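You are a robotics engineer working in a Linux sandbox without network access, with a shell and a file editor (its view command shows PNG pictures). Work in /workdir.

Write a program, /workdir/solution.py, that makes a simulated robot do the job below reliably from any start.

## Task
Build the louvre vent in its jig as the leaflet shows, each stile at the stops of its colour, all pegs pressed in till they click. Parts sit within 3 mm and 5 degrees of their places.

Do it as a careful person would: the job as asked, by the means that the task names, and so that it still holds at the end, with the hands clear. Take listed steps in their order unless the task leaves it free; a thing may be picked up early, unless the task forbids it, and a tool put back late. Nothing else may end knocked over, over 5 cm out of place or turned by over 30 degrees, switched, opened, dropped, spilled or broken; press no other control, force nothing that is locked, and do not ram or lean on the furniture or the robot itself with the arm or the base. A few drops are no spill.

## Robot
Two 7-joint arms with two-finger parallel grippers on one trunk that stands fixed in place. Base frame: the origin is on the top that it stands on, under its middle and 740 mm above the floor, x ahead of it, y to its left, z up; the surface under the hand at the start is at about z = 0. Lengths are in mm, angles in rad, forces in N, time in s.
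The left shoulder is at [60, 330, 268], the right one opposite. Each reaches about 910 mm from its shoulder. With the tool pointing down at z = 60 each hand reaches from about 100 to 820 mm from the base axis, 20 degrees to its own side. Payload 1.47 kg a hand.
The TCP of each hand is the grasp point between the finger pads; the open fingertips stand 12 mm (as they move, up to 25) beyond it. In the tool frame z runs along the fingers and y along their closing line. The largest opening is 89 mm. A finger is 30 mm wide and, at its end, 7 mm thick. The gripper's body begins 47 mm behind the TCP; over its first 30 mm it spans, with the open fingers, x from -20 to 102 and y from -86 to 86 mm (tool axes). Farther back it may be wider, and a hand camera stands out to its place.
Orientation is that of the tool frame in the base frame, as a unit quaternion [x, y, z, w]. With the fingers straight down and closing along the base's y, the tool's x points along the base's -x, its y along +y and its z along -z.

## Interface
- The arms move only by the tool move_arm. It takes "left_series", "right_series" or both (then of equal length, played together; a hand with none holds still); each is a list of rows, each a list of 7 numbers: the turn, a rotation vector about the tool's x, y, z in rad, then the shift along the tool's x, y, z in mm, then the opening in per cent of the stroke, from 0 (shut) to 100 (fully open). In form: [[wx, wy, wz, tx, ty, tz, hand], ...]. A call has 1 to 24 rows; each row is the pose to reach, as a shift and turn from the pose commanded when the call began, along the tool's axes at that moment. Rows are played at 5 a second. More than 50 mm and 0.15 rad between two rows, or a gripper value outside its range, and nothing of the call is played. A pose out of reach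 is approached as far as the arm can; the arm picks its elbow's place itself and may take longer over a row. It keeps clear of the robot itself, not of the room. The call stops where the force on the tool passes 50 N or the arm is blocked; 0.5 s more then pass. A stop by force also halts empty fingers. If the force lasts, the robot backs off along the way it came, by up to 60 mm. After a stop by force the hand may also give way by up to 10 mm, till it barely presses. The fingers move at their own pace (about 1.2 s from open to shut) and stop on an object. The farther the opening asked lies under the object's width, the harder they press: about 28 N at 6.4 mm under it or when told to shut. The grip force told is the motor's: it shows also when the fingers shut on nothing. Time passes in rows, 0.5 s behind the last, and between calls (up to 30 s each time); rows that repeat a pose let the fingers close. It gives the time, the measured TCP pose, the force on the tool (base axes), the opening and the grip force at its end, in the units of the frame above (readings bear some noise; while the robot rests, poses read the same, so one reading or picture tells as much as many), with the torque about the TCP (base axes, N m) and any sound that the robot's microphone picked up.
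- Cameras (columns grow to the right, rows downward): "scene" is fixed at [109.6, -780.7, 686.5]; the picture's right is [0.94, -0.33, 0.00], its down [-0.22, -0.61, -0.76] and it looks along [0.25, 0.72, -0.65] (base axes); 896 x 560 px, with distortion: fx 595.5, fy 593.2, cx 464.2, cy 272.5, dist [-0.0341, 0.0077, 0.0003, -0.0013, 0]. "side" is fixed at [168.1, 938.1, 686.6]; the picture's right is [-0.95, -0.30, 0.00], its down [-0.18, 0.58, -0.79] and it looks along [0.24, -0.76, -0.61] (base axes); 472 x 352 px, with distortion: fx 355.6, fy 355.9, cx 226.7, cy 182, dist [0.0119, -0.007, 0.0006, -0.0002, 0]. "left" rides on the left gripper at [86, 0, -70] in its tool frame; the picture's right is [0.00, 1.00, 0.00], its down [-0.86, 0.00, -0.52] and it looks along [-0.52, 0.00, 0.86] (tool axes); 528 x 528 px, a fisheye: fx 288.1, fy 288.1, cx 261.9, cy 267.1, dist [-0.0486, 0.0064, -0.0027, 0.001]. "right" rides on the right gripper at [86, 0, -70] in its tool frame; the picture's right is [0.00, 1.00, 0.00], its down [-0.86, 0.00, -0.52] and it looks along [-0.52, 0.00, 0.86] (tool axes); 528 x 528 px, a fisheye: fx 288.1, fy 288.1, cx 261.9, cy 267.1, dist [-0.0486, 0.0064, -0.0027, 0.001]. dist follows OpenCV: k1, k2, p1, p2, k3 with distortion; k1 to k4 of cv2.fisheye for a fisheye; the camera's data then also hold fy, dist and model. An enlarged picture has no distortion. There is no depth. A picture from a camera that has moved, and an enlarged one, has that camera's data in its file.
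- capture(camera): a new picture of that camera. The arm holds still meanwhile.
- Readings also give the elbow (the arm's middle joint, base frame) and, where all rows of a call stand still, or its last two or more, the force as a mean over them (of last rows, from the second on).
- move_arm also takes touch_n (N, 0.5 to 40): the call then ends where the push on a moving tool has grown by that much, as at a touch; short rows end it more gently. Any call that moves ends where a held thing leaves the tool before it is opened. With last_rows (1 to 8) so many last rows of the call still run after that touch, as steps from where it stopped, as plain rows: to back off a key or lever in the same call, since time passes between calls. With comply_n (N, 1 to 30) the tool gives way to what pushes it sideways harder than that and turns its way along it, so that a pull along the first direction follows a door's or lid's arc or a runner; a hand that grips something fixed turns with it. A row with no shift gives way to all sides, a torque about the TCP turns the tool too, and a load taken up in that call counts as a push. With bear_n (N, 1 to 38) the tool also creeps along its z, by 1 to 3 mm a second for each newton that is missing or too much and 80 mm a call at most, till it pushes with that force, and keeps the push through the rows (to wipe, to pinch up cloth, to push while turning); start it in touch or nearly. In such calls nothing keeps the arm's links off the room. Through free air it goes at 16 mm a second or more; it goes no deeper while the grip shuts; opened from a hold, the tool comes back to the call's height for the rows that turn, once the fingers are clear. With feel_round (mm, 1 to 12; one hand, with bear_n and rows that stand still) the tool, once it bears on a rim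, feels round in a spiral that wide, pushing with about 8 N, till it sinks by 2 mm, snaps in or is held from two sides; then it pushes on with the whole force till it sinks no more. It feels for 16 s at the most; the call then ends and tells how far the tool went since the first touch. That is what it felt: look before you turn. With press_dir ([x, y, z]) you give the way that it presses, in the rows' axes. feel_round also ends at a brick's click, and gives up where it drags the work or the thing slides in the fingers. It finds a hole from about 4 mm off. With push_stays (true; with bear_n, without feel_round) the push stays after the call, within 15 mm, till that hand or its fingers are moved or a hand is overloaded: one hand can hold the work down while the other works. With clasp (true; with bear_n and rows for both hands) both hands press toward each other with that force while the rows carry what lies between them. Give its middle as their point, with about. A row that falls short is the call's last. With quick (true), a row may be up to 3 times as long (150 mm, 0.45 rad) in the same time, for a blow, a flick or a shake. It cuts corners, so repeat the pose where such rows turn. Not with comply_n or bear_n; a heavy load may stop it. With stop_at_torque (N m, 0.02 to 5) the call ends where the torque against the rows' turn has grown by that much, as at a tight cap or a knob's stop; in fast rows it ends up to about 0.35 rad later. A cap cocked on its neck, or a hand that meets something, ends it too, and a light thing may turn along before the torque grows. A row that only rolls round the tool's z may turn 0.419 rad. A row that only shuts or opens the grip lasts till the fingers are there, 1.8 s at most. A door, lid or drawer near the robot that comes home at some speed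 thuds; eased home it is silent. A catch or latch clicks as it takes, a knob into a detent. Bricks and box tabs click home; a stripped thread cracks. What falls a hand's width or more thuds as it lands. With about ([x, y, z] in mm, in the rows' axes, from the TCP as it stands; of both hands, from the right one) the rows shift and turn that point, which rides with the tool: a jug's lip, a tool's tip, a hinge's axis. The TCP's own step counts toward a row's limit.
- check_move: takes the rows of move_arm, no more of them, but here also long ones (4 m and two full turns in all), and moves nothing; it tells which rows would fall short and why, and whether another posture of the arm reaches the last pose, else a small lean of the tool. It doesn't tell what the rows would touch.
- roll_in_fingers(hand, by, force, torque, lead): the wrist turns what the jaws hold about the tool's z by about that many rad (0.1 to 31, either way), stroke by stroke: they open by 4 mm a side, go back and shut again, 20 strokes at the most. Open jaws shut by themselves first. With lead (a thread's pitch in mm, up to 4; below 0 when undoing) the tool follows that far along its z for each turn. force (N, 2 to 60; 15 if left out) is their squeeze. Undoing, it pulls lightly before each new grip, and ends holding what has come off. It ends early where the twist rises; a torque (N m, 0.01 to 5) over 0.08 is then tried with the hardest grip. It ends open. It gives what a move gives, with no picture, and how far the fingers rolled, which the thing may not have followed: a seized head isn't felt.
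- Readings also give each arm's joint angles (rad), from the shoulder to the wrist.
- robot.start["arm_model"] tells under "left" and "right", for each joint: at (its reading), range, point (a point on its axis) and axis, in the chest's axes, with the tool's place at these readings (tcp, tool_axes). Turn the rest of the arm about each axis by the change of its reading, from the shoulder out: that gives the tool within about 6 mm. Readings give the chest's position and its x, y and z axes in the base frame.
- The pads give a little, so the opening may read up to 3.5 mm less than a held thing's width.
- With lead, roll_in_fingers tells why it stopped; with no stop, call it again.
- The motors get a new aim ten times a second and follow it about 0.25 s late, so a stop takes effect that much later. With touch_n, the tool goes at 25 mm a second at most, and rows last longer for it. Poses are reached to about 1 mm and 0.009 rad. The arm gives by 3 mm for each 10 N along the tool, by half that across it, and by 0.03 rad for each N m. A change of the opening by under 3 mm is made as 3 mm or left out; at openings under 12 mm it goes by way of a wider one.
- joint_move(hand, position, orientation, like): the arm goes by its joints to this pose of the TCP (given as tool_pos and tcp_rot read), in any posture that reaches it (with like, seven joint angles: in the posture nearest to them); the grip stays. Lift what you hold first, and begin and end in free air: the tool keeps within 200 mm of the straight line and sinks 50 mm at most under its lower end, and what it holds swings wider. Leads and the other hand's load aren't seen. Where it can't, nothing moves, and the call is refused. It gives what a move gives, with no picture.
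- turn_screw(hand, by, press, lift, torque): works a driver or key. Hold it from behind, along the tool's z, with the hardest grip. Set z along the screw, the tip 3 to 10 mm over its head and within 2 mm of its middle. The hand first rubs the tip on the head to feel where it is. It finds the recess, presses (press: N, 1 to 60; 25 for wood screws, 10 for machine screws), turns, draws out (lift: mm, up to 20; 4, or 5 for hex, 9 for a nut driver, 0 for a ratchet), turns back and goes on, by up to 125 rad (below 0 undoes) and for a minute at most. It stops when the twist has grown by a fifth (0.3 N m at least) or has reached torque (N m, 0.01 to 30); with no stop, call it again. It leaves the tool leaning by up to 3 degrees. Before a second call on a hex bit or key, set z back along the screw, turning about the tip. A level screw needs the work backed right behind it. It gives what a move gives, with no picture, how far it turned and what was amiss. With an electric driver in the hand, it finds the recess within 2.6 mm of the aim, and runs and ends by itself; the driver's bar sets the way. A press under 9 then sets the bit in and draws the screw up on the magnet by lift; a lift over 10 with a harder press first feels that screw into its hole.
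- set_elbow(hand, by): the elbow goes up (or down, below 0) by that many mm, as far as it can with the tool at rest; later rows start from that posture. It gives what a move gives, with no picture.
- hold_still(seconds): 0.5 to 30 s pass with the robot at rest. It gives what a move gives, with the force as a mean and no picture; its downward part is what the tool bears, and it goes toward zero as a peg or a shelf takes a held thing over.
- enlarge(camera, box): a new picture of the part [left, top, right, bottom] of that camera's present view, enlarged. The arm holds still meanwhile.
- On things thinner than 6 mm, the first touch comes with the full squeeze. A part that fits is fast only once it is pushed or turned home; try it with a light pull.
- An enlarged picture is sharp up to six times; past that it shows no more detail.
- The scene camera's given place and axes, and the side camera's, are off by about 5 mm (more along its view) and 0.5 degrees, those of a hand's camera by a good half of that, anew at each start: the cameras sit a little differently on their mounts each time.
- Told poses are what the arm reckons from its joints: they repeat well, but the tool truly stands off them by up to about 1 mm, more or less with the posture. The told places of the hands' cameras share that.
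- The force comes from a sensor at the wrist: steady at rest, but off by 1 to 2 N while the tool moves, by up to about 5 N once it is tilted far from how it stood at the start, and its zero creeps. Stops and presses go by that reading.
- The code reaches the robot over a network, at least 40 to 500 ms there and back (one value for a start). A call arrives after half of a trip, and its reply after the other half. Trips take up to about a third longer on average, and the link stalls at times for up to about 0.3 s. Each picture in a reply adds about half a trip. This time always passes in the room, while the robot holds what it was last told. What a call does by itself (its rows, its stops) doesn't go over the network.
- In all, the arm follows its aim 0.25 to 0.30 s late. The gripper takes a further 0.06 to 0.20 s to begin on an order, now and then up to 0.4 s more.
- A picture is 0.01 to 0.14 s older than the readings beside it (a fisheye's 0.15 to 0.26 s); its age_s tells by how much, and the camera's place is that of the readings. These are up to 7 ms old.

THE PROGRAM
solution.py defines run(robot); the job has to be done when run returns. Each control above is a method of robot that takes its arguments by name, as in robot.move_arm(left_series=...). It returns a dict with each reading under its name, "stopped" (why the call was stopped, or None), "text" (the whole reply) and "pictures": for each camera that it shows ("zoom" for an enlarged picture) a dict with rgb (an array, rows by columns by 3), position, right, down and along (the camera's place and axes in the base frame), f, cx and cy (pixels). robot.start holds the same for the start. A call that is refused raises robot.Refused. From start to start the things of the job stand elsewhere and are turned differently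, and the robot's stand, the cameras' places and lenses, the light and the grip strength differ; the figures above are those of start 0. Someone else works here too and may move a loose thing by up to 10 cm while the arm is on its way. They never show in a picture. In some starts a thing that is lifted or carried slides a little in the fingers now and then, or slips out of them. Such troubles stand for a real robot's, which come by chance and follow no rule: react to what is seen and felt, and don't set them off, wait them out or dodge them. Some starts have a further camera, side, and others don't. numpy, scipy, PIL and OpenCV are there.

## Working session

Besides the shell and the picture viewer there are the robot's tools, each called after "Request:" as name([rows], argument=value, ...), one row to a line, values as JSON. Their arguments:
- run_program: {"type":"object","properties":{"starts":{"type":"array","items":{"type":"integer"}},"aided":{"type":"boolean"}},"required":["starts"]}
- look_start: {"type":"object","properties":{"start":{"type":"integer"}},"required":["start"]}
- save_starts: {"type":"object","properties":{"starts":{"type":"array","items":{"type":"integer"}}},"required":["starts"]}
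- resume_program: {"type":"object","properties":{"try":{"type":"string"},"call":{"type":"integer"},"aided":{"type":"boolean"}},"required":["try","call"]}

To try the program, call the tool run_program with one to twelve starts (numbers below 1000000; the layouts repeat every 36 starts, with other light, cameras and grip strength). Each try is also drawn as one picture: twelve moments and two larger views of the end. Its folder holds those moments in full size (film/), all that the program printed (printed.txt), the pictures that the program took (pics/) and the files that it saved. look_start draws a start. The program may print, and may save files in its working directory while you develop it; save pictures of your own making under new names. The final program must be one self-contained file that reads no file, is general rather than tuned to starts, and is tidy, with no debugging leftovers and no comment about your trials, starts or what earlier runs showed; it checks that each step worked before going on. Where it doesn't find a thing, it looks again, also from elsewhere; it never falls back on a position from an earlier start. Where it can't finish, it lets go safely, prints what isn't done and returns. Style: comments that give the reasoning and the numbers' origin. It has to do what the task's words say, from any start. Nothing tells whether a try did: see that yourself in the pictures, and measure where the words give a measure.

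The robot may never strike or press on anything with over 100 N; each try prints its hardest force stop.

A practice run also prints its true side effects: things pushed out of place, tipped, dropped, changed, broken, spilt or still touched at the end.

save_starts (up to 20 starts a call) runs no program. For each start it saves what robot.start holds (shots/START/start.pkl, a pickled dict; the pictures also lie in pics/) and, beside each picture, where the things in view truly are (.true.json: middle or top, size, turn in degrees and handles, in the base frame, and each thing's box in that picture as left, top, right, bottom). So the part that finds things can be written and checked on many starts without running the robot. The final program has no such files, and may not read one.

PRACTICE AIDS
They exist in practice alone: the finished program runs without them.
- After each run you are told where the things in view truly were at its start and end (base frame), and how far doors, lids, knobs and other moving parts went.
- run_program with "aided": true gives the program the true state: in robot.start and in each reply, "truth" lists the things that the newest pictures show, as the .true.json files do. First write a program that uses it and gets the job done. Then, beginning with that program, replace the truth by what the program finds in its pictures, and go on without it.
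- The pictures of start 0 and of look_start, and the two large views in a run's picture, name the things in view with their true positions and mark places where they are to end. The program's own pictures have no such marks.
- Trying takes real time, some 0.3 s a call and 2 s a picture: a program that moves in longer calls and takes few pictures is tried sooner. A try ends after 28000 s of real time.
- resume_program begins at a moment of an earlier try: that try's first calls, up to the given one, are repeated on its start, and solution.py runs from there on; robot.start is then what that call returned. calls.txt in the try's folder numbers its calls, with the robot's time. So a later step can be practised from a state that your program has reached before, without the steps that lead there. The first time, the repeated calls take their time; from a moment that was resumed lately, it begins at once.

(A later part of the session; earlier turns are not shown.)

Request:
run_program(starts=[52,55,47,91,83,88,72,75,77,79,80,84], aided=true)

```text
start 52: the program ran to its end; ended at 1204 s after 789 calls; force stops 0; side effects: none; picture: runs/040_start52/film.png
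truly, at the start (base frame, mm): red-marked stile middle [340.0, -127.0, 20.0], turned 1.0 degrees; lapped rail middle [269.0, -262.0, 20.0], turned 85.0 degrees; cover bead middle [224.0, 466.0, 6.0], turned 0.0 degrees; blue-marked stile middle [275.0, -191.0, 20.0], turned -5.0 degrees; lapped rail middle [504.0, -360.0, 20.0], turned 122.0 degrees; cover bead middle [252.0, 564.0, 6.0], turned 9.0 degrees; louvre slat middle [284.0, 388.0, 30.0], turned 64.0 degrees; louvre slat middle [278.0, 359.0, 30.0], turned 64.0 degrees; louvre slat middle [272.0, 330.0, 30.0], turned 64.0 degrees; louvre slat middle [266.0, 300.0, 30.0], turned 64.0 degrees; louvre slat middle [259.0, 271.0, 30.0], turned 64.0 degrees; corner peg middle [470.0, 358.0, 35.0], turned -89.0 degrees; button peg middle [614.0, 380.0, 6.0], turned 27.0 degrees; corner peg middle [471.0, 324.0, 35.0], turned -89.0 degrees; button peg middle [403.0, 461.0, 6.0], turned -34.0 degrees; corner peg middle [471.0, 290.0, 35.0], turned -89.0 degrees
truly, at the end (base frame, mm): red-marked stile middle [224.0, 66.0, 32.0], turned -90.0 degrees; lapped rail middle [315.0, -51.0, 32.0], turned 90.0 degrees; cover bead middle [224.0, 65.0, 58.0], turned -90.0 degrees; blue-marked stile middle [406.0, 66.0, 32.0], turned -90.0 degrees; lapped rail middle [315.0, 182.0, 32.0], turned 90.0 degrees; cover bead middle [406.0, 65.0, 58.0], turned -90.0 degrees; louvre slat middle [315.0, -7.0, 33.0], turned 90.0 degrees; louvre slat middle [314.0, 29.0, 33.0], turned 90.0 degrees; louvre slat middle [316.0, 65.0, 33.0], turned 90.0 degrees; louvre slat middle [314.0, 101.0, 33.0], turned 90.0 degrees; louvre slat middle [315.0, 137.0, 33.0], turned 90.0 degrees; corner peg middle [406.0, 183.0, 43.0], turned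 -120.0 degrees; button peg middle [406.0, 12.0, 57.0], turned -104.0 degrees; corner peg middle [224.0, 183.0, 43.0], turned -118.0 degrees; button peg middle [224.0, 12.0, 57.0], turned -54.0 degrees; corner peg middle [406.0, -51.0, 43.0], turned -147.0 degrees
[566] cover bead: the cover bead did not come between the fingers
[789] end 30 button peg 1624s cpu 103s

start 55: the program ran to its end; ended at 1200 s after 874 calls; force stops 0; side effects: none; picture: runs/040_start55/film.png
truly, at the start (base frame, mm): red-marked stile middle [321.0, -526.0, 20.0], turned 2.0 degrees; lapped rail middle [305.0, -671.0, 20.0], turned -90.0 degrees; cover bead middle [445.0, 192.0, 6.0], turned 5.0 degrees; blue-marked stile middle [331.0, -600.0, 20.0], turned -8.0 degrees; lapped rail middle [295.0, -718.0, 20.0], turned 90.0 degrees; cover bead middle [326.0, 90.0, 6.0], turned -15.0 degrees; louvre slat middle [151.0, -12.0, 30.0], turned 98.0 degrees; louvre slat middle [162.0, -39.0, 30.0], turned 98.0 degrees; louvre slat middle [173.0, -67.0, 30.0], turned 98.0 degrees; louvre slat middle [185.0, -95.0, 30.0], turned 98.0 degrees; louvre slat middle [196.0, -123.0, 30.0], turned 98.0 degrees; corner peg middle [440.0, -38.0, 35.0], turned -73.0 degrees; button peg middle [374.0, -73.0, 6.0], turned -127.0 degrees; corner peg middle [450.0, -71.0, 35.0], turned -73.0 degrees; button peg middle [485.0, -60.0, 27.0], turned -73.0 degrees; corner peg middle [460.0, -103.0, 35.0], turned -73.0 degrees
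truly, at the end (base frame, mm): red-marked stile middle [223.0, -336.0, 32.0], turned -90.0 degrees; lapped rail middle [314.0, -452.0, 32.0], turned -90.0 degrees; cover bead middle [406.0, -336.0, 58.0], turned -90.0 degrees; blue-marked stile middle [406.0, -336.0, 32.0], turned -90.0 degrees; lapped rail middle [314.0, -218.0, 32.0], turned 90.0 degrees; cover bead middle [223.0, -336.0, 58.0], turned -90.0 degrees; louvre slat middle [315.0, -408.0, 33.0], turned 90.0 degrees; louvre slat middle [315.0, -372.0, 33.0], turned 90.0 degrees; louvre slat middle [315.0, -336.0, 33.0], turned 90.0 degrees; louvre slat middle [315.0, -300.0, 33.0], turned 90.0 degrees; louvre slat middle [315.0, -264.0, 33.0], turned 90.0 degrees; corner peg middle [406.0, -219.0, 43.0], turned -122.0 degrees; button peg middle [406.0, -282.0, 57.0], turned 11.0 degrees; corner peg middle [223.0, -219.0, 43.0], turned -120.0 degrees; button peg middle [406.0, -390.0, 57.0], turned -122.0 degrees; corner peg middle [406.0, -453.0, 43.0], turned 108.0 degrees
[101] red stile: the red stile did not come between the fingers
[120] red stile: the red stile slipped out of the fingers
[143] red stile: the red stile slipped out of the fingers
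[189] blue stile: the blue stile slipped out of the fingers
[269] slat 2: the slat slipped out of the fingers
[669] button peg: the button peg did not come between the fingers
[690] button peg: the button peg did not come between the fingers
[874] end 30 button peg 1970s cpu 311s

start 47: the program ran to its end; ended at 908 s after 731 calls; force stops 0; side effects: none; picture: runs/040_start47/film.png
truly, at the start (base frame, mm): red-marked stile middle [275.0, -539.0, 20.0], turned -4.0 degrees; lapped rail middle [255.0, -675.0, 20.0], turned -84.0 degrees; cover bead middle [330.0, 84.0, 6.0], turned -10.0 degrees; blue-marked stile middle [312.0, -603.0, 20.0], turned 1.0 degrees; lapped rail middle [396.0, -754.0, 20.0], turned 102.0 degrees; cover bead middle [285.0, 210.0, 6.0], turned -2.0 degrees; louvre slat middle [169.0, -11.0, 30.0], turned 92.0 degrees; louvre slat middle [178.0, -39.0, 30.0], turned 92.0 degrees; louvre slat middle [186.0, -68.0, 30.0], turned 92.0 degrees; louvre slat middle [195.0, -97.0, 30.0], turned 92.0 degrees; louvre slat middle [203.0, -126.0, 30.0], turned 92.0 degrees; corner peg middle [539.0, -55.0, 35.0], turned -88.0 degrees; button peg middle [442.0, -72.0, 6.0], turned 103.0 degrees; corner peg middle [540.0, -89.0, 35.0], turned -88.0 degrees; button peg middle [450.0, 12.0, 6.0], turned 54.0 degrees; corner peg middle [542.0, -123.0, 35.0], turned -88.0 degrees
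truly, at the end (base frame, mm): red-marked stile middle [224.0, -335.0, 32.0], turned -90.0 degrees; lapped rail middle [315.0, -452.0, 32.0], turned -90.0 degrees; cover bead middle [224.0, -336.0, 58.0], turned -90.0 degrees; blue-marked stile middle [406.0, -334.0, 32.0], turned -90.0 degrees; lapped rail middle [314.0, -218.0, 32.0], turned 90.0 degrees; cover bead middle [406.0, -335.0, 58.0], turned 90.0 degrees; louvre slat middle [314.0, -407.0, 33.0], turned 90.0 degrees; louvre slat middle [314.0, -371.0, 33.0], turned 90.0 degrees; louvre slat middle [314.0, -335.0, 33.0], turned 90.0 degrees; louvre slat middle [314.0, -299.0, 33.0], turned 90.0 degrees; louvre slat middle [315.0, -263.0, 33.0], turned 90.0 degrees; corner peg middle [405.0, -217.0, 43.0], turned -90.0 degrees; button peg middle [406.0, -281.0, 57.0], turned -53.0 degrees; corner peg middle [223.0, -218.0, 43.0], turned 178.0 degrees; button peg middle [406.0, -388.0, 57.0], turned -19.0 degrees; corner peg middle [406.0, -452.0, 43.0], turned -169.0 degrees
[71] find the leaflet: the leaflet was not found
[731] end 30 button peg 1419s cpu 92s

start 91: the program ran to its end; ended at 2029 s after 1565 calls; force stops 0; side effects: none; picture: runs/040_start91/film.png
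truly, at the start (base frame, mm): red-marked stile middle [321.0, -526.0, 20.0], turned 2.0 degrees; lapped rail middle [305.0, -671.0, 20.0], turned -90.0 degrees; cover bead middle [445.0, 192.0, 6.0], turned 5.0 degrees; blue-marked stile middle [331.0, -600.0, 20.0], turned -8.0 degrees; lapped rail middle [295.0, -718.0, 20.0], turned 90.0 degrees; cover bead middle [326.0, 90.0, 6.0], turned -15.0 degrees; louvre slat middle [151.0, -12.0, 30.0], turned 98.0 degrees; louvre slat middle [162.0, -39.0, 30.0], turned 98.0 degrees; louvre slat middle [173.0, -67.0, 30.0], turned 98.0 degrees; louvre slat middle [185.0, -95.0, 30.0], turned 98.0 degrees; louvre slat middle [196.0, -123.0, 30.0], turned 98.0 degrees; corner peg middle [440.0, -38.0, 35.0], turned -73.0 degrees; button peg middle [374.0, -73.0, 6.0], turned -127.0 degrees; corner peg middle [450.0, -71.0, 35.0], turned -73.0 degrees; button peg middle [485.0, -60.0, 27.0], turned -73.0 degrees; corner peg middle [460.0, -103.0, 35.0], turned -73.0 degrees
truly, at the end (base frame, mm): red-marked stile middle [224.0, -335.0, 32.0], turned -90.0 degrees; lapped rail middle [314.0, -452.0, 32.0], turned 90.0 degrees; cover bead middle [406.0, -335.0, 58.0], turned 90.0 degrees; blue-marked stile middle [406.0, -335.0, 32.0], turned -90.0 degrees; lapped rail middle [314.0, -218.0, 32.0], turned 90.0 degrees; cover bead middle [223.0, -335.0, 58.0], turned -90.0 degrees; louvre slat middle [314.0, -407.0, 33.0], turned 90.0 degrees; louvre slat middle [314.0, -371.0, 33.0], turned 90.0 degrees; louvre slat middle [314.0, -335.0, 33.0], turned 90.0 degrees; louvre slat middle [314.0, -299.0, 33.0], turned 90.0 degrees; louvre slat middle [315.0, -263.0, 33.0], turned 90.0 degrees; corner peg middle [405.0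, -218.0, 43.0], turned -91.0 degrees; button peg middle [79.0, 192.0, 6.0], turned 19.0 degrees; corner peg middle [224.0, -218.0, 43.0], turned -122.0 degrees; button peg middle [405.0, -281.0, 57.0], turned 144.0 degrees; corner peg middle [406.0, -452.0, 43.0], turned 107.0 degrees
[370] rail: the rail slipped out of the fingers
[396] rail: the rail had to be turned over
[423] rail: the rail had to be turned over
[765] button peg: the button peg slipped out of the fingers
[978] button peg: the button peg does not go into its hole
[1023] button peg: the button peg is not where it was seen
[1114] button peg: the right hand fell short of its aim
[1159] button peg: the right hand fell short of its aim
[1191] button peg: the button peg did not come between the fingers
[1257] button peg: the right hand fell short of its aim
[1337] button peg: the right hand fell short of its aim
[1355] button peg: the button peg did not come between the fingers
[1415] button peg: the right hand fell short of its aim
[1460] button peg: the right hand fell short of its aim
[1520] button peg: the right hand fell short of its aim
[1546] button peg: the right hand fell short of its aim
[1546] Traceback (most recent call last):
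  File "solution.py", line 2560, in run
    (job.attempt(name, step) if hasattr(job, 'attempt') else step())
     ~~~~~~~~~~~^^^^^^^^^^^^
  File "solution.py", line 2384, in attempt
    raise Stuck("it failed ten times")
<run_path>.Stuck: it failed ten times

[1565] end 29 button peg 3038s cpu 438s

start 83: the program ran to its end; ended at 1368 s after 921 calls; force stops 0; side effects: none; picture: runs/040_start83/film.png
truly, at the start (base frame, mm): red-marked stile middle [275.0, -539.0, 20.0], turned -4.0 degrees; lapped rail middle [255.0, -675.0, 20.0], turned -84.0 degrees; cover bead middle [330.0, 84.0, 6.0], turned -10.0 degrees; blue-marked stile middle [312.0, -603.0, 20.0], turned 1.0 degrees; lapped rail middle [396.0, -754.0, 20.0], turned 102.0 degrees; cover bead middle [285.0, 210.0, 6.0], turned -2.0 degrees; louvre slat middle [169.0, -11.0, 30.0], turned 92.0 degrees; louvre slat middle [178.0, -39.0, 30.0], turned 92.0 degrees; louvre slat middle [186.0, -68.0, 30.0], turned 92.0 degrees; louvre slat middle [195.0, -97.0, 30.0], turned 92.0 degrees; louvre slat middle [203.0, -126.0, 30.0], turned 92.0 degrees; corner peg middle [539.0, -55.0, 35.0], turned -88.0 degrees; button peg middle [442.0, -72.0, 6.0], turned 103.0 degrees; corner peg middle [540.0, -89.0, 35.0], turned -88.0 degrees; button peg middle [450.0, 12.0, 6.0], turned 54.0 degrees; corner peg middle [542.0, -123.0, 35.0], turned -88.0 degrees
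truly, at the end (base frame, mm): red-marked stile middle [224.0, -334.0, 32.0], turned -90.0 degrees; lapped rail middle [315.0, -451.0, 32.0], turned 90.0 degrees; cover bead middle [223.0, -334.0, 58.0], turned -90.0 degrees; blue-marked stile middle [406.0, -335.0, 32.0], turned -90.0 degrees; lapped rail middle [315.0, -218.0, 32.0], turned 90.0 degrees; cover bead middle [406.0, -335.0, 58.0], turned -90.0 degrees; louvre slat middle [314.0, -407.0, 33.0], turned 90.0 degrees; louvre slat middle [315.0, -371.0, 33.0], turned 90.0 degrees; louvre slat middle [314.0, -335.0, 33.0], turned 90.0 degrees; louvre slat middle [316.0, -299.0, 33.0], turned 90.0 degrees; louvre slat middle [316.0, -263.0, 33.0], turned 90.0 degrees; corner peg middle [406.0, -218.0, 43.0], turned -142.0 degrees; button peg middle [406.0, -281.0, 57.0], turned -50.0 degrees; corner peg middle [223.0, -217.0, 43.0], turned 179.0 degrees; button peg middle [405.0, -389.0, 57.0], turned -46.0 degrees; corner peg middle [406.0, -452.0, 43.0], turned -121.0 degrees
[128] blue stile: the blue stile slipped out of the fingers
[146] blue stile: the blue stile had to be drawn into the open
[165] blue stile: the blue stile slipped out of the fingers
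[190] blue stile: the blue stile had to be turned over
[211] blue stile: the blue stile slipped out of the fingers
[450] rail: the rail slipped out of the fingers
[474] rail: the rail had to be turned over
[498] rail: the rail had to be turned over
[676] cover bead: the cover bead slipped out of the fingers
[764] button peg: no hand can press the button peg
[776] button peg: no hand can press the button peg
[921] end 30 button peg 2278s cpu 474s

start 88: the program ran to its end; ended at 1220 s after 806 calls; force stops 1, the hardest at 50 N; side effects: none; picture: runs/040_start88/film.png
truly, at the start (base frame, mm): red-marked stile middle [340.0, -127.0, 20.0], turned 1.0 degrees; lapped rail middle [269.0, -262.0, 20.0], turned 85.0 degrees; cover bead middle [224.0, 466.0, 6.0], turned 0.0 degrees; blue-marked stile middle [275.0, -191.0, 20.0], turned -5.0 degrees; lapped rail middle [504.0, -360.0, 20.0], turned 122.0 degrees; cover bead middle [252.0, 564.0, 6.0], turned 9.0 degrees; louvre slat middle [284.0, 388.0, 30.0], turned 64.0 degrees; louvre slat middle [278.0, 359.0, 30.0], turned 64.0 degrees; louvre slat middle [272.0, 330.0, 30.0], turned 64.0 degrees; louvre slat middle [266.0, 300.0, 30.0], turned 64.0 degrees; louvre slat middle [259.0, 271.0, 30.0], turned 64.0 degrees; corner peg middle [470.0, 358.0, 35.0], turned -89.0 degrees; button peg middle [614.0, 380.0, 6.0], turned 27.0 degrees; corner peg middle [471.0, 324.0, 35.0], turned -89.0 degrees; button peg middle [403.0, 461.0, 6.0], turned -34.0 degrees; corner peg middle [471.0, 290.0, 35.0], turned -89.0 degrees
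truly, at the end (base frame, mm): red-marked stile middle [224.0, 65.0, 32.0], turned -90.0 degrees; lapped rail middle [315.0, -52.0, 32.0], turned 90.0 degrees; cover bead middle [224.0, 65.0, 58.0], turned -90.0 degrees; blue-marked stile middle [406.0, 65.0, 32.0], turned -90.0 degrees; lapped rail middle [314.0, 182.0, 32.0], turned 90.0 degrees; cover bead middle [406.0, 65.0, 58.0], turned -90.0 degrees; louvre slat middle [314.0, -7.0, 33.0], turned 90.0 degrees; louvre slat middle [316.0, 29.0, 33.0], turned 90.0 degrees; louvre slat middle [316.0, 65.0, 33.0], turned 90.0 degrees; louvre slat middle [315.0, 101.0, 33.0], turned 90.0 degrees; louvre slat middle [314.0, 137.0, 33.0], turned 90.0 degrees; corner peg middle [406.0, 182.0, 43.0], turned -120.0 degrees; button peg middle [406.0, 12.0, 57.0], turned -110.0 degrees; corner peg middle [224.0, 182.0, 43.0], turned -118.0 degrees; button peg middle [224.0, 11.0, 57.0], turned -56.0 degrees; corner peg middle [406.0, -52.0, 43.0], turned -152.0 degrees
[268] slat 3: the slat did not come between the fingers
[410] rail: the rail did not come between the fingers
[806] end 30 button peg 1679s cpu 146s

start 72: the program ran to its end; ended at 1294 s after 874 calls; force stops 2, the hardest at 50 N; side effects: none; picture: runs/040_start72/film.png
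truly, at the start (base frame, mm): red-marked stile middle [383.0, -179.0, 20.0], turned -3.0 degrees; lapped rail middle [411.0, -323.0, 20.0], turned 90.0 degrees; cover bead middle [335.0, 402.0, 6.0], turned -4.0 degrees; blue-marked stile middle [339.0, -241.0, 20.0], turned 4.0 degrees; lapped rail middle [366.0, -413.0, 20.0], turned 77.0 degrees; cover bead middle [335.0, 534.0, 6.0], turned -151.0 degrees; louvre slat middle [242.0, 328.0, 30.0], turned 93.0 degrees; louvre slat middle [251.0, 300.0, 30.0], turned 93.0 degrees; louvre slat middle [261.0, 271.0, 30.0], turned 93.0 degrees; louvre slat middle [270.0, 242.0, 30.0], turned 93.0 degrees; louvre slat middle [279.0, 214.0, 30.0], turned 93.0 degrees; corner peg middle [472.0, 331.0, 35.0], turned -90.0 degrees; button peg middle [597.0, 386.0, 6.0], turned -50.0 degrees; corner peg middle [472.0, 297.0, 35.0], turned -90.0 degrees; button peg middle [421.0, 280.0, 6.0], turned 124.0 degrees; corner peg middle [472.0, 263.0, 35.0], turned -90.0 degrees
truly, at the end (base frame, mm): red-marked stile middle [274.0, 16.0, 32.0], turned -90.0 degrees; lapped rail middle [365.0, -102.0, 32.0], turned 90.0 degrees; cover bead middle [274.0, 16.0, 58.0], turned -90.0 degrees; blue-marked stile middle [456.0, 15.0, 32.0], turned -90.0 degrees; lapped rail middle [364.0, 132.0, 32.0], turned 90.0 degrees; cover bead middle [456.0, 15.0, 58.0], turned 90.0 degrees; louvre slat middle [366.0, -57.0, 33.0], turned 90.0 degrees; louvre slat middle [365.0, -21.0, 33.0], turned 90.0 degrees; louvre slat middle [364.0, 15.0, 33.0], turned 90.0 degrees; louvre slat middle [365.0, 51.0, 33.0], turned 90.0 degrees; louvre slat middle [364.0, 87.0, 33.0], turned 90.0 degrees; corner peg middle [456.0, 132.0, 43.0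], turned -123.0 degrees; button peg middle [456.0, -39.0, 57.0], turned -143.0 degrees; corner peg middle [274.0, 133.0, 43.0], turned -149.0 degrees; button peg middle [274.0, 70.0, 57.0], turned -72.0 degrees; corner peg middle [456.0, -102.0, 43.0], turned -149.0 degrees
[160] blue stile: the blue stile slipped out of the fingers
[442] rail: the rail slipped out of the fingers
[874] end 30 button peg 1798s cpu 170s

start 75: the program ran to its end; ended at 1220 s after 791 calls; force stops 0; side effects: none; picture: runs/040_start75/film.png
truly, at the start (base frame, mm): red-marked stile middle [291.0, -184.0, 20.0], turned 5.0 degrees; lapped rail middle [350.0, -323.0, 20.0], turned -99.0 degrees; cover bead middle [338.0, 400.0, 6.0], turned -179.0 degrees; blue-marked stile middle [288.0, -258.0, 20.0], turned 0.0 degrees; lapped rail middle [396.0, -431.0, 20.0], turned 110.0 degrees; cover bead middle [266.0, 521.0, 6.0], turned -139.0 degrees; louvre slat middle [272.0, 333.0, 30.0], turned 69.0 degrees; louvre slat middle [268.0, 303.0, 30.0], turned 69.0 degrees; louvre slat middle [265.0, 273.0, 30.0], turned 69.0 degrees; louvre slat middle [261.0, 243.0, 30.0], turned 69.0 degrees; louvre slat middle [257.0, 213.0, 30.0], turned 69.0 degrees; corner peg middle [422.0, 331.0, 35.0], turned -90.0 degrees; button peg middle [596.0, 294.0, 6.0], turned 56.0 degrees; corner peg middle [422.0, 297.0, 35.0], turned -90.0 degrees; button peg middle [543.0, 301.0, 6.0], turned -48.0 degrees; corner peg middle [422.0, 263.0, 35.0], turned -90.0 degrees
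truly, at the end (base frame, mm): red-marked stile middle [224.0, 16.0, 32.0], turned -90.0 degrees; lapped rail middle [315.0, -102.0, 32.0], turned -90.0 degrees; cover bead middle [224.0, 16.0, 58.0], turned 90.0 degrees; blue-marked stile middle [406.0, 16.0, 32.0], turned -90.0 degrees; lapped rail middle [315.0, 132.0, 32.0], turned 90.0 degrees; cover bead middle [406.0, 15.0, 58.0], turned 90.0 degrees; louvre slat middle [314.0, -57.0, 33.0], turned 90.0 degrees; louvre slat middle [316.0, -21.0, 33.0], turned 90.0 degrees; louvre slat middle [315.0, 15.0, 33.0], turned 90.0 degrees; louvre slat middle [315.0, 51.0, 33.0], turned 90.0 degrees; louvre slat middle [314.0, 87.0, 33.0], turned 90.0 degrees; corner peg middle [406.0, 133.0, 43.0], turned -120.0 degrees; button peg middle [406.0, -38.0, 57.0], turned -164.0 degrees; corner peg middle [224.0, 133.0, 43.0], turned -150.0 degrees; button peg middle [406.0, 70.0, 57.0], turned -112.0 degrees; corner peg middle [406.0, -102.0, 43.0], turned -150.0 degrees
[121] red stile: the red stile is not where it was seen
[791] end 30 button peg 1807s cpu 156s

start 77: the program ran to its end; ended at 1242 s after 771 calls; force stops 1, the hardest at 50 N; side effects: none; picture: runs/040_start77/film.png
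truly, at the start (base frame, mm): red-marked stile middle [413.0, -178.0, 20.0], turned 4.0 degrees; lapped rail middle [343.0, -316.0, 20.0], turned -91.0 degrees; cover bead middle [401.0, 426.0, 6.0], turned 2.0 degrees; blue-marked stile middle [408.0, -262.0, 20.0], turned -1.0 degrees; lapped rail middle [275.0, -418.0, 20.0], turned 74.0 degrees; cover bead middle [437.0, 506.0, 6.0], turned -169.0 degrees; louvre slat middle [253.0, 329.0, 30.0], turned 75.0 degrees; louvre slat middle [253.0, 299.0, 30.0], turned 75.0 degrees; louvre slat middle [253.0, 269.0, 30.0], turned 75.0 degrees; louvre slat middle [253.0, 239.0, 30.0], turned 75.0 degrees; louvre slat middle [253.0, 209.0, 30.0], turned 75.0 degrees; corner peg middle [417.0, 304.0, 35.0], turned -88.0 degrees; button peg middle [585.0, 323.0, 6.0], turned 61.0 degrees; corner peg middle [418.0, 270.0, 35.0], turned -88.0 degrees; button peg middle [639.0, 297.0, 6.0], turned -19.0 degrees; corner peg middle [420.0, 236.0, 35.0], turned -88.0 degrees
truly, at the end (base frame, mm): red-marked stile middle [274.0, 16.0, 32.0], turned -90.0 degrees; lapped rail middle [365.0, -102.0, 32.0], turned -90.0 degrees; cover bead middle [273.0, 16.0, 58.0], turned -90.0 degrees; blue-marked stile middle [456.0, 16.0, 32.0], turned -90.0 degrees; lapped rail middle [364.0, 132.0, 32.0], turned -90.0 degrees; cover bead middle [456.0, 15.0, 58.0], turned 90.0 degrees; louvre slat middle [364.0, -57.0, 33.0], turned 90.0 degrees; louvre slat middle [364.0, -21.0, 33.0], turned 90.0 degrees; louvre slat middle [364.0, 15.0, 33.0], turned 90.0 degrees; louvre slat middle [365.0, 51.0, 33.0], turned 90.0 degrees; louvre slat middle [366.0, 87.0, 33.0], turned 90.0 degrees; corner peg middle [456.0, 133.0, 43.0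], turned -119.0 degrees; button peg middle [456.0, -38.0, 57.0], turned -143.0 degrees; corner peg middle [274.0, 133.0, 43.0], turned -150.0 degrees; button peg middle [456.0, 69.0, 57.0], turned -114.0 degrees; corner peg middle [456.0, -101.0, 43.0], turned -149.0 degrees
[771] end 30 button peg 1610s cpu 77s

start 79: the program ran to its end; ended at 1322 s after 915 calls; force stops 0; side effects: none; picture: runs/040_start79/film.png
truly, at the start (base frame, mm): red-marked stile middle [321.0, -176.0, 20.0], turned -4.0 degrees; lapped rail middle [363.0, -305.0, 20.0], turned -85.0 degrees; cover bead middle [443.0, 410.0, 6.0], turned 0.0 degrees; blue-marked stile middle [393.0, -236.0, 20.0], turned -1.0 degrees; lapped rail middle [284.0, -416.0, 20.0], turned 69.0 degrees; cover bead middle [206.0, 409.0, 6.0], turned 174.0 degrees; louvre slat middle [251.0, 330.0, 30.0], turned 79.0 degrees; louvre slat middle [253.0, 300.0, 30.0], turned 79.0 degrees; louvre slat middle [254.0, 270.0, 30.0], turned 79.0 degrees; louvre slat middle [256.0, 240.0, 30.0], turned 79.0 degrees; louvre slat middle [257.0, 210.0, 30.0], turned 79.0 degrees; corner peg middle [435.0, 338.0, 35.0], turned -85.0 degrees; button peg middle [577.0, 350.0, 6.0], turned 130.0 degrees; corner peg middle [438.0, 304.0, 35.0], turned -85.0 degrees; button peg middle [572.0, 295.0, 6.0], turned 152.0 degrees; corner peg middle [441.0, 270.0, 35.0], turned -85.0 degrees
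truly, at the end (base frame, mm): red-marked stile middle [274.0, 15.0, 32.0], turned -90.0 degrees; lapped rail middle [365.0, -102.0, 32.0], turned -90.0 degrees; cover bead middle [456.0, 15.0, 58.0], turned -90.0 degrees; blue-marked stile middle [456.0, 15.0, 32.0], turned -90.0 degrees; lapped rail middle [365.0, 132.0, 32.0], turned -90.0 degrees; cover bead middle [274.0, 15.0, 58.0], turned 90.0 degrees; louvre slat middle [364.0, -57.0, 33.0], turned 90.0 degrees; louvre slat middle [364.0, -21.0, 33.0], turned 90.0 degrees; louvre slat middle [365.0, 15.0, 33.0], turned 90.0 degrees; louvre slat middle [365.0, 51.0, 33.0], turned 90.0 degrees; louvre slat middle [366.0, 87.0, 33.0], turned 90.0 degrees; corner peg middle [456.0, 132.0, 43.0], turned -141.0 degrees; button peg middle [456.0, -39.0, 57.0], turned -162.0 degrees; corner peg middle [274.0, 132.0, 43.0], turned -150.0 degrees; button peg middle [456.0, 69.0, 57.0], turned -130.0 degrees; corner peg middle [456.0, -102.0, 43.0], turned -149.0 degrees
[124] red stile: the red stile did not come between the fingers
[270] slat 3: the slat slipped out of the fingers
[734] button peg: the button peg slipped out of the fingers
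[915] end 30 button peg 1969s cpu 212s

start 80: the program ran to its end; ended at 1331 s after 863 calls; force stops 1, the hardest at 50 N; side effects: none; picture: runs/040_start80/film.png
truly, at the start (base frame, mm): red-marked stile middle [419.0, -178.0, 20.0], turned -1.0 degrees; lapped rail middle [329.0, -324.0, 20.0], turned -93.0 degrees; cover bead middle [345.0, 405.0, 6.0], turned 0.0 degrees; blue-marked stile middle [436.0, -265.0, 20.0], turned 2.0 degrees; lapped rail middle [265.0, -408.0, 20.0], turned -85.0 degrees; cover bead middle [271.0, 481.0, 6.0], turned 166.0 degrees; louvre slat middle [252.0, 340.0, 30.0], turned 84.0 degrees; louvre slat middle [256.0, 310.0, 30.0], turned 84.0 degrees; louvre slat middle [261.0, 281.0, 30.0], turned 84.0 degrees; louvre slat middle [265.0, 251.0, 30.0], turned 84.0 degrees; louvre slat middle [269.0, 221.0, 30.0], turned 84.0 degrees; corner peg middle [457.0, 348.0, 35.0], turned -91.0 degrees; button peg middle [554.0, 333.0, 6.0], turned -1.0 degrees; corner peg middle [456.0, 314.0, 35.0], turned -91.0 degrees; button peg middle [637.0, 267.0, 6.0], turned 106.0 degrees; corner peg middle [456.0, 280.0, 35.0], turned -91.0 degrees
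truly, at the end (base frame, mm): red-marked stile middle [274.0, 15.0, 32.0], turned -90.0 degrees; lapped rail middle [365.0, -102.0, 32.0], turned -90.0 degrees; cover bead middle [274.0, 15.0, 58.0], turned -90.0 degrees; blue-marked stile middle [456.0, 15.0, 32.0], turned -90.0 degrees; lapped rail middle [365.0, 132.0, 32.0], turned 90.0 degrees; cover bead middle [456.0, 14.0, 58.0], turned 90.0 degrees; louvre slat middle [365.0, -57.0, 33.0], turned 90.0 degrees; louvre slat middle [365.0, -21.0, 33.0], turned 90.0 degrees; louvre slat middle [365.0, 15.0, 33.0], turned 90.0 degrees; louvre slat middle [365.0, 51.0, 33.0], turned 90.0 degrees; louvre slat middle [365.0, 87.0, 33.0], turned 90.0 degrees; corner peg middle [456.0, 132.0, 43.0], turned -120.0 degrees; button peg middle [456.0, -40.0, 57.0], turned -162.0 degrees; corner peg middle [274.0, 132.0, 43.0], turned -150.0 degrees; button peg middle [456.0, 69.0, 57.0], turned -130.0 degrees; corner peg middle [455.0, -102.0, 43.0], turned -150.0 degrees
[636] button peg: the button peg was not gripped
[707] button peg: the button peg slipped out of the fingers
[863] end 30 button peg 1753s cpu 130s

start 84: the program ran to its end; ended at 1031 s after 796 calls; force stops 0; side effects: none; picture: runs/040_start84/film.png
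truly, at the start (base frame, mm): red-marked stile middle [332.0, -187.0, 20.0], turned -8.0 degrees; lapped rail middle [327.0, -318.0, 20.0], turned 94.0 degrees; cover bead middle [314.0, 531.0, 6.0], turned -163.0 degrees; blue-marked stile middle [375.0, -256.0, 20.0], turned 0.0 degrees; lapped rail middle [287.0, -403.0, 20.0], turned -99.0 degrees; cover bead middle [267.0, 399.0, 6.0], turned 177.0 degrees; louvre slat middle [349.0, 331.0, 30.0], turned 71.0 degrees; louvre slat middle [347.0, 301.0, 30.0], turned 71.0 degrees; louvre slat middle [344.0, 272.0, 30.0], turned 71.0 degrees; louvre slat middle [342.0, 242.0, 30.0], turned 71.0 degrees; louvre slat middle [340.0, 212.0, 30.0], turned 71.0 degrees; corner peg middle [483.0, 339.0, 35.0], turned -90.0 degrees; button peg middle [574.0, 394.0, 6.0], turned 35.0 degrees; corner peg middle [483.0, 305.0, 35.0], turned -90.0 degrees; button peg middle [629.0, 204.0, 6.0], turned -53.0 degrees; corner peg middle [482.0, 271.0, 35.0], turned -90.0 degrees
truly, at the end (base frame, mm): red-marked stile middle [274.0, 15.0, 32.0], turned -90.0 degrees; lapped rail middle [365.0, -102.0, 32.0], turned 90.0 degrees; cover bead middle [456.0, 15.0, 58.0], turned 90.0 degrees; blue-marked stile middle [456.0, 16.0, 32.0], turned -90.0 degrees; lapped rail middle [365.0, 132.0, 32.0], turned 90.0 degrees; cover bead middle [274.0, 15.0, 58.0], turned 90.0 degrees; louvre slat middle [365.0, -57.0, 33.0], turned 90.0 degrees; louvre slat middle [364.0, -21.0, 33.0], turned 90.0 degrees; louvre slat middle [364.0, 15.0, 33.0], turned 90.0 degrees; louvre slat middle [366.0, 51.0, 33.0], turned 90.0 degrees; louvre slat middle [365.0, 87.0, 33.0], turned 90.0 degrees; corner peg middle [456.0, 133.0, 43.0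], turned -120.0 degrees; button peg middle [456.0, -38.0, 57.0], turned -162.0 degrees; corner peg middle [274.0, 132.0, 43.0], turned -149.0 degrees; button peg middle [274.0, -39.0, 57.0], turned 9.0 degrees; corner peg middle [456.0, -102.0, 43.0], turned -150.0 degrees
[796] end 30 button peg 1501s cpu 98s
```

```bash
cd /workdir && awk -F'[][]' '$2>=745' runs/040_start91/notes.txt | grep -v "true-est\|sight\|cand\|\] fallen" | cut -c1-170 | head -90; ls runs/040_start91/*.pkl | tr '\n' ' '
```

```text
[746] confirm button peg right 0.64 <[-0.6 -0.4  0. ] [-0.4 -0.1  0.6]>
[755] take <[ -0.2 149.    0.1] [-18.   -0.1  46.7]> (np.float64(16.0), np.float64(26.0), 0.0, 0)
[759] confirm button peg right 0.71 <[-0.5 -0.   0.5] [ 1.7  1.5 -0.4]>
[761] confirm button peg right 0.68 <[0.1 0.4 0. ] [-0.7  0.2  0.8]>
[765] !! button peg: the button peg slipped out of the fingers
[770] bead 0.85 <[-0.   0.  -0.4] [ 0.1  2.1 -0. ]> <[-0.   0.  -0.4] [ 0.2  1.9 -0. ]>
[776] close [277.31 149.79   6.28] 0.41
[777] close [-191.03   17.87    7.99] 0.29
[827] close [188.91 -39.73   8.29] 0.36
[828] close [190.05 -83.4    8.67] 0.36
[829] close [189.05 -40.04   6.71] 0.31
[830] close [173.04 -61.18   7.5 ] 0.30
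[844] close [-191.17   -3.9     6.6 ] 0.38
[845] close [-189.65   -3.41    8.04] 0.38
[846] close [200.48 -21.52   6.36] 0.38
[859] close [-191.47   -4.2     6.07] 0.21
[881] close [-239.55  528.91    6.43] 0.73
[883] take <[-155.9   90.     0. ] [ 0.  -0.  52.4]> (np.float64(16.0), np.float64(26.0), 0, 0)
[886] confirm button peg right 0.84 <[0.  0.2 0. ] [-0.9  0.9 -0.7]>
[888] confirm button peg right 0.80 <[0. 0. 0.] [-0.2  0.2  0.2]>
[894] held 0.74 <[ 0.5 -3.4 -0. ] [ 1.8  0.3 -0.6]>
[894] holder 0.57 <[-0.   0.  -0.2] [ 0.4 -0.2 -0.1]>
[896] in 27.21 <[ 0.2 -0.2 -0. ] [ -0.2  -0.  -13.4]> [-0.1  0.   0. ] [-0.7  -0.06  0.  ]
[899] in 27.21 <[-0.3  0.1 -0. ] [ -1.7   1.5 -13.7]> [-0.2  0.1  0.4] [-3.13 -0.19 -1.4 ]
[902] in 27.21 <[ 0.2 -0.2 -0. ] [ -2.4   4.9 -13.2]> [-0.5  0.   0.7] [-4.93 -0.19 -1.4 ]
[905] in 27.21 <[-0.3  0.1 -0. ] [ -1.    0.5 -13.5]> [-0.8  0.1  1. ] [-1.22 -0.18 -1.24]
[908] in 27.21 <[ 0.3 -0.1 -0. ] [ -2.8   2.5 -13.1]> [-0.6 -0.2  1. ] [-3.91 -1.75 -1.24]
[911] in 27.21 <[-0.2  0.2 -0. ] [ -0.2   3.  -13.3]> [-0.5  0.1  1. ] [-2.05  1.38 -1.13]
[914] in 27.21 <[ 0.3 -0.1  0.1] [ -2.1   1.2 -13.3]> [-0.5  0.1  0.8] [-2.03 -1.74 -1.13]
[917] in 27.21 <[-0.3  0.1 -0. ] [ -0.5   3.8 -13.4]> [-0.2  0.   0.6] [-3.85  1.37 -1.13]
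[920] in 27.21 <[ 0.3 -0.1  0.1] [ -0.5   0.8 -13.4]> [-0.5  0.   0.6] [-0.76 -0.   -1.13]
[924] held 0.74 <[6.5 7.3 0. ] [-3.5  2.3  2.4]>
[924] holder 0.41 <[0. 0. 1.] [ 0.9 -4.9 -0.1]>
[926] in 24.15 <[0.1 0.  0. ] [  0.1  -0.  -13.2]> [-0.2  0.   0.4] [-0.7  -0.06  0.  ]
[929] in 24.15 <[-0.5 -0.2  0.1] [ -1.6   1.9 -13.1]> [-0.2  0.1  0.4] [-3.05 -0.25 -1.21]
[932] in 24.15 <[0.1 0.  0.1] [ -2.5   3.7 -13. ]> [-0.4  0.1  0.4] [-4.75 -0.39 -1.08]
[935] in 24.15 <[0.1 0.  0. ] [ -0.3   0.6 -13.4]> [0.2 0.5 0.8] [-1.12 -0.09 -1.03]
[938] in 24.15 <[0.1 0.  0. ] [ -3.4   1.8 -13.2]> [-0.3  0.1  0.4] [-3.69 -1.87 -1.03]
[941] in 24.15 <[-0.2  0.2  0.1] [ -0.4   1.7 -13.4]> [-0.5 -0.1  0.8] [-2.15  1.39 -1.03]
[944] in 24.15 <[-0.  -0.4 -0.4] [ -1.7   0.2 -13.4]> [-0.1  0.2  0.6] [-1.89 -1.72 -1.03]
[947] in 24.15 <[0.1 0.  0.1] [ -0.1   4.1 -12.9]> [-0.3  0.   0.7] [-3.94  1.24 -1.03]
[950] in 24.15 <[-0.2  0.2  0.1] [ -0.7   0.7 -13.4]> [-0.1 -0.2  0.4] [-0.67 -0.06 -0.93]
[954] held 0.59 <[ 8.4  4.9 -0. ] [-2.8  4.7  0.3]>
[954] holder 0.43 <[-0.   0.   0.6] [ 0.6  2.4 -0. ]>
[956] in 21.99 <[-0.  -0.2  0.1] [0.2 0.5 2.9]> [-0.3  0.2  0.6] [-0.7  -0.06  0.  ]
[959] in 21.99 <[ 0.2  0.2 -0.3] [ 0.5 -1.7  2.6]> [-0.3 -0.3  0.4] [1.48 0.03 2.93]
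[962] in 21.99 <[0.2 0.1 0.2] [ 0.2 -0.1  2.6]> [-0.4  0.2  0.9] [-0.32 -0.01  2.93]
[965] in 21.99 <[-0.5 -0.   0.2] [ 2.5 -3.4  2.6]> [-0.3  0.1  0. ] [3.28 0.06 2.93]
[968] in 21.99 <[ 0.2  0.2 -0.3] [-0.6 -0.7  2.5]> [-0.1  0.4  0.7] [ 0.6  -1.55  2.93]
[971] in 21.99 <[-0.  -0.2  0.1] [ 2.8 -1.5  2.7]> [-0.1  0.2  0.5] [2.35 1.6  2.93]
[974] in 21.99 <[0.1 0.1 0.2] [-0.  -3.   2.1]> [-0.1  0.3  0.6] [ 2.4  -1.52  2.93]
[977] in 21.99 <[ 0.1  0.1 -0.3] [ 1.3 -0.   2.2]> [-0.1  0.2  0.5] [0.55 1.57 2.93]
[978] !! button peg: the button peg does not go into its hole
[989] bead 0.74 <[-0.   0.   3.3] [ 2.  -3.4 -0. ]> <[-0.   0.  -0.4] [ 0.1  2.1 -0. ]>
[999] take <[-180.    0.    0.] [37.5 -0.  26.3]> (np.float64(32.0), np.float64(46.0), np.float64(1.25), 0)
[1002] confirm cover bead right 0.75 <[ 0.2 -0.1 -0. ] [-0.2 -0.1  0.1]>
[1004] confirm cover bead right 0.76 <[-0.3 -0.  -0. ] [-0.1 -0.1  0. ]>
[1010] held 0.79 <[ 0.8  0.  -0. ] [ 0.3 -1.7 -0.1]>
[1012] in <[ 0.  -0.2 -0.2] [ 0.4  0.3 -0.4]> [0.1 0.  0.4]
[1017] inspect cover bead 0.85 <[-0.3  0.2 -0.2] [ 0.3 -0.1  0.1]> 0.67
[1019] take <[-127.3  127.3    0. ] [-0.  -0.  52.4]> (np.float64(16.0), np.float64(26.0), 0, 0)
[1023] confirm button peg right 0.07 <[ 1.2 -0.8 -0. ] [ 0.   0.5 -0.4]>
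[1023] !! button peg: the button peg is not where it was seen
[1028] bead 0.74 <[ 0.  -0.  -0.1] [-0.2  0.8 -0. ]> <[  0.2  -0.1 179.8] [-0.1  0.3  0.3]>
[1037] hole -51.00 18 0.32 0.13
[1037] hole -51.00 -18 0.35 0.11
[1037] hole -17.00 18 0.27 0.17
[1037] hole -17.00 -18 0.34 0.12
[1037] hole 17.00 18 0.27 0.13
[1037] hole 17.00 -18 0.30 0.12
[1037] hole 51.00 18 0.26 0.20
[1037] hole 51.00 -18 0.26 0.13
[1042] close [242.68 308.4    5.2 ] 0.79
[1044] take <[  0.  148.9  -0. ] [-18.    0.   46.7]> (np.float64(16.0), np.float64(26.0), 0.0, 0)
[1048] confirm button peg right 0.69 <[ 0.2 -0.2  0. ] [ 0.2 -0.6 -0.3]>
[1050] confirm button peg right 0.69 <[0.1 0.5 0. ] [-1.1 -0.   0.5]>
[1056] held 0.80 <[-1.7  0.1 -0. ] [-1.3 -0.8  0.6]>
[1056] holder 0.58 <[-0.  0. -0.] [0.1 0.2 0.1]>
[1058] in 15.69 <[ 0.1  0.  -0.2] [-0.1  0.4 -1.2]> [-0.5 -0.2  0.7] [-0.37 -0.22  0.  ]
[1061] in 15.69 <[-0.3 -0.3  0.3] [  2.8  -0.8 -16.4]> [-0.5  0.2  2.1] [-2.25 -0.03 -1.2 ]
[1065] ===== 28 button peg 2514s
[1070] touch <[0.2 0.2 0. ] [-0.4  0.4 -9.5]> [-0.1  0.   0.1]
[1071] press <[0.1 0.5 0. ] [0.4 0.2 0.4]> [ 0.2 -0.8 14.7] 1
[1072] ===== 29 button peg 2537s
[1076] bead 0.82 <[ 0.   0.  -0.1] [ 0.  -0.8 -0. ]> <[ 0.  -0.  -0.1] [-0.2  0.8 -0. ]>
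[1078] take <[119.2  -0.6 134.3] [-24.1   0.3  13. ]> (np.float64(6.6), np.float64(16.6), 3.2, 2)
[1114] !! button peg: the right hand fell short of its aim
[1121] bead 0.83 <[ 0.   0.  -0.2] [ 0.1 -0.8 -0. ]> <[ 0.   0.  -0.1] [ 0.  -0.8 -0. ]>
[1123] take <[ 93.8  34.1 136.5] [-23.3  -5.4  23.7]> (np.float64(16.0), np.float64(27.0), 5.2, 2)
[1159] !! button peg: the right hand fell short of its aim
runs/040_start91/lost11_371.pkl runs/040_start91/lost11_396.pkl runs/040_start91/lost11_423.pkl runs/040_start91/lost27_1028.pkl runs/040_start91/lost27_770.pkl runs/040_start91/lost27_989.pkl runs/040_start91/lost29_1211.pkl runs/040_start91/lost29_1371.pkl runs/040_start91/state00_0.pkl runs/040_start91/state01_2.pkl runs/040_start91/state02_57.pkl runs/040_start91/state03_62.pkl runs/040_start91/state04_93.pkl runs/040_start91/state05_115.pkl runs/040_start91/state06_136.pkl runs/040_start91/state07_173.pkl runs/040_start91/state08_212.pkl runs/040_start91/state09_253.pkl runs/040_start91/state10_295.pkl runs/040_start91/state11_345.pkl runs/040_start91/state12_455.pkl runs/040_start91/state13_478.pkl runs/040_start91/state14_500.pkl runs/040_start91/state15_522.pkl runs/040_start91/state16_544.pkl runs/040_start91/state17_563.pkl runs/040_start91/state18_571.pkl runs/040_start91/state19_579.pkl runs/040_start91/state20_588.pkl runs/040_start91/state21_596.pkl runs/040_start91/state22_620.pkl runs/040_start91/state23_646.pkl runs/040_start91/state24_672.pkl runs/040_start91/state25_681.pkl runs/040_start91/state26_725.pkl runs/040_start91/state27_733.pkl runs/040_start91/state28_1065.pkl runs/040_start91/state29_1072.pkl 
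```

```bash
cd /workdir && for s in 88 72 77 80; do echo == $s; grep -n "force" runs/040_start$s/log.txt | grep -v "None$" | grep -i "stopp\|over\|50" | grep -v touch_n | cut -c1-260 | head -4; done
```

```text
== 88
346:346 move_arm left {'left_series': 1} 0.9s 507.7 [315.6 -41.9 104.1] [ 0.2  0.  -0.1] 0.0 [ 0.94  0.69  0.26  1.51 -0.42  1.72  1.31] None {'left_mean force': [0.23, -0.1, -0.1], 'right_mean force': [-0.27, 0.75, 0.04]}
455:455 move_arm right {'right_series': 1} 1.2s 680.2 [ 502.2 -360.2   52.9] [-0.9  0.5 -0.1] 30.1 [ 0.4   0.24 -0.46  2.35  0.17  0.57 -0.75] None {'left_mean force': [0.17, -0.55, 0.0], 'right_mean force': [-0.55, 0.55, -0.05]}
497:497 move_arm left {'left_series': 1} 2.9s 750.5 [224.  -52.4  94.2] [ 0.3 -0.8  0.2] 16.7 [ 0.65  0.04  0.52  2.43 -0.04  0.67  0.14] None {'left_mean force': [0.27, -0.92, 0.41], 'right_mean force': [-0.59, 0.56, -0.43]}
509:509 move_arm left {'left_series': 1} 1.8s 767.5 [469.9 290.2  76.5] [ 0.4 -0.8  0.2] 10.1 [ 0.1   0.07 -0.    2.46  0.    0.61  0.11] None {'left_mean force': [0.38, -0.76, 0.17], 'right_mean force': [-0.56, 0.54, -0.39]}
== 72
381:381 move_arm left {'left_series': 1} 1.2s 550.7 [217.1 317.5  63.3] [ 0.3 -0.1  0.3] 8.0 [-0.11 -0.67  0.13  3.1   0.19  0.95  0.16] None {'left_mean force': [0.16, -0.06, 0.52], 'right_mean force': [0.26, -0.01, 0.04]}
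439:439 move_arm right {'right_series': 1} 1.3s 640.9 [ 410.1 -323.1   50.4] [0.5 0.  0.1] 29.9 [-0.28 -0.03  0.31  2.68 -0.    0.49  0.03] None {'left_mean force': [-0.42, -0.02, 0.13], 'right_mean force': [0.21, 0.01, 0.29]}
618:618 move_arm right {'right_series': 10, 'bear_n': 30, 'comply_n': 1} 5.7s 911.1 [275.  130.8  93.7] [ 0.1 -0.8  1.8] 0.0 [ 0.52  0.37  0.65  2.07 -0.32  0.79 -0.22] stopped in row 2 (right hand): the force on the tool passed its limit at 50 N (the readings
637:637 move_arm left {'left_series': 10, 'bear_n': 22, 'comply_n': 1} 12.3s 936.2 [456.  131.8  97.6] [-2.4 -0.1 21.9] 0.0 [ 0.07  0.12  0.4   2.33 -0.07  0.7   1.04] None {'left_mean force': [-3.04, 0.5, 16.83], 'right_mean force': [0.37, 0.08, 0.18], 'stops
== 77
358:358 move_arm left {'left_series': 1} 1.8s 550.8 [224.6 327.4  62.6] [-0.6 -0.1  0.1] 8.0 [ 0.06 -0.61 -0.1   3.07 -0.03  0.93  0.  ] None {'left_mean force': [-0.59, -0.11, 0.04], 'right_mean force': [0.34, 0.42, -0.86]}
503:503 move_arm left {'left_series': 1} 1.2s 800.4 [416.3 269.9  77.4] [-0.7 -0.5 -0.3] 9.9 [ 0.21 -0.08 -0.04  2.63 -0.01  0.59  0.22] None {'left_mean force': [-0.67, -0.51, -0.17], 'right_mean force': [0.3, 0.27, -0.93]}
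619:619 move_arm left {'left_series': 1} 1.8s 985.6 [434.4 506.2  28.1] [-0.5 -0.2 -0.1] 32.0 [-0.35  0.21 -0.09  2.45  0.07  0.49 -0.31] None {'left_mean force': [-0.58, -0.25, 0.09], 'right_mean force': [0.0, 0.49, -0.89]}
733:733 move_arm left {'left_series': 10, 'bear_n': 22, 'comply_n': 1} 8.6s 1171.8 [454.9  71.1 101. ] [-1.4 -0.5  0.2] 0.0 [ 0.87  0.19 -0.29  2.21  0.08  0.74  0.  ] stopped in row 6 (left hand): the force on the tool passed its limit at 50 N (the readings a
== 80
529:529 move_arm left {'left_series': 10, 'bear_n': 30, 'comply_n': 1} 4.3s 782.5 [ 272.5 -102.5   94. ] [-0.7  1.   1.2] 0.0 [ 0.49  0.29  0.65  2.16 -0.26  0.76  0.26] stopped in row 3 (left hand): the force on the tool passed its limit at 50 N (the readings
545:545 move_arm right {'right_series': 10, 'bear_n': 22, 'comply_n': 1} 9.4s 805.3 [ 458.2 -101.4   94.4] [-0.9 -1.8 21.3] 0.0 [ 0.16  0.17  0.36  2.28 -0.09  0.7   0.07] None {'left_mean force': [-0.21, 0.25, -0.12], 'right_mean force': [-2.01, -2.16, 16.95]
553:553 move_arm right {'right_series': 10, 'bear_n': 22, 'comply_n': 1} 9.1s 817.5 [276.  132.6  94.4] [ 0.  -1.6 15. ] 0.0 [ 0.54  0.38  0.63  2.05 -0.3   0.8  -0.23] None {'left_mean force': [-0.22, 0.26, -0.19], 'right_mean force': [-0.85, -3.2, 16.14], 'h
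573:573 move_arm left {'left_series': 10, 'bear_n': 22, 'comply_n': 1} 11.8s 845.3 [455.9 130.2  93.5] [-2.2  1.3 20.3] 0.0 [ 0.07  0.13  0.4   2.33 -0.09  0.69  1.06] None {'left_mean force': [-2.66, 1.28, 15.13], 'right_mean force': [0.25, -1.23, 0.18], 'hea
```

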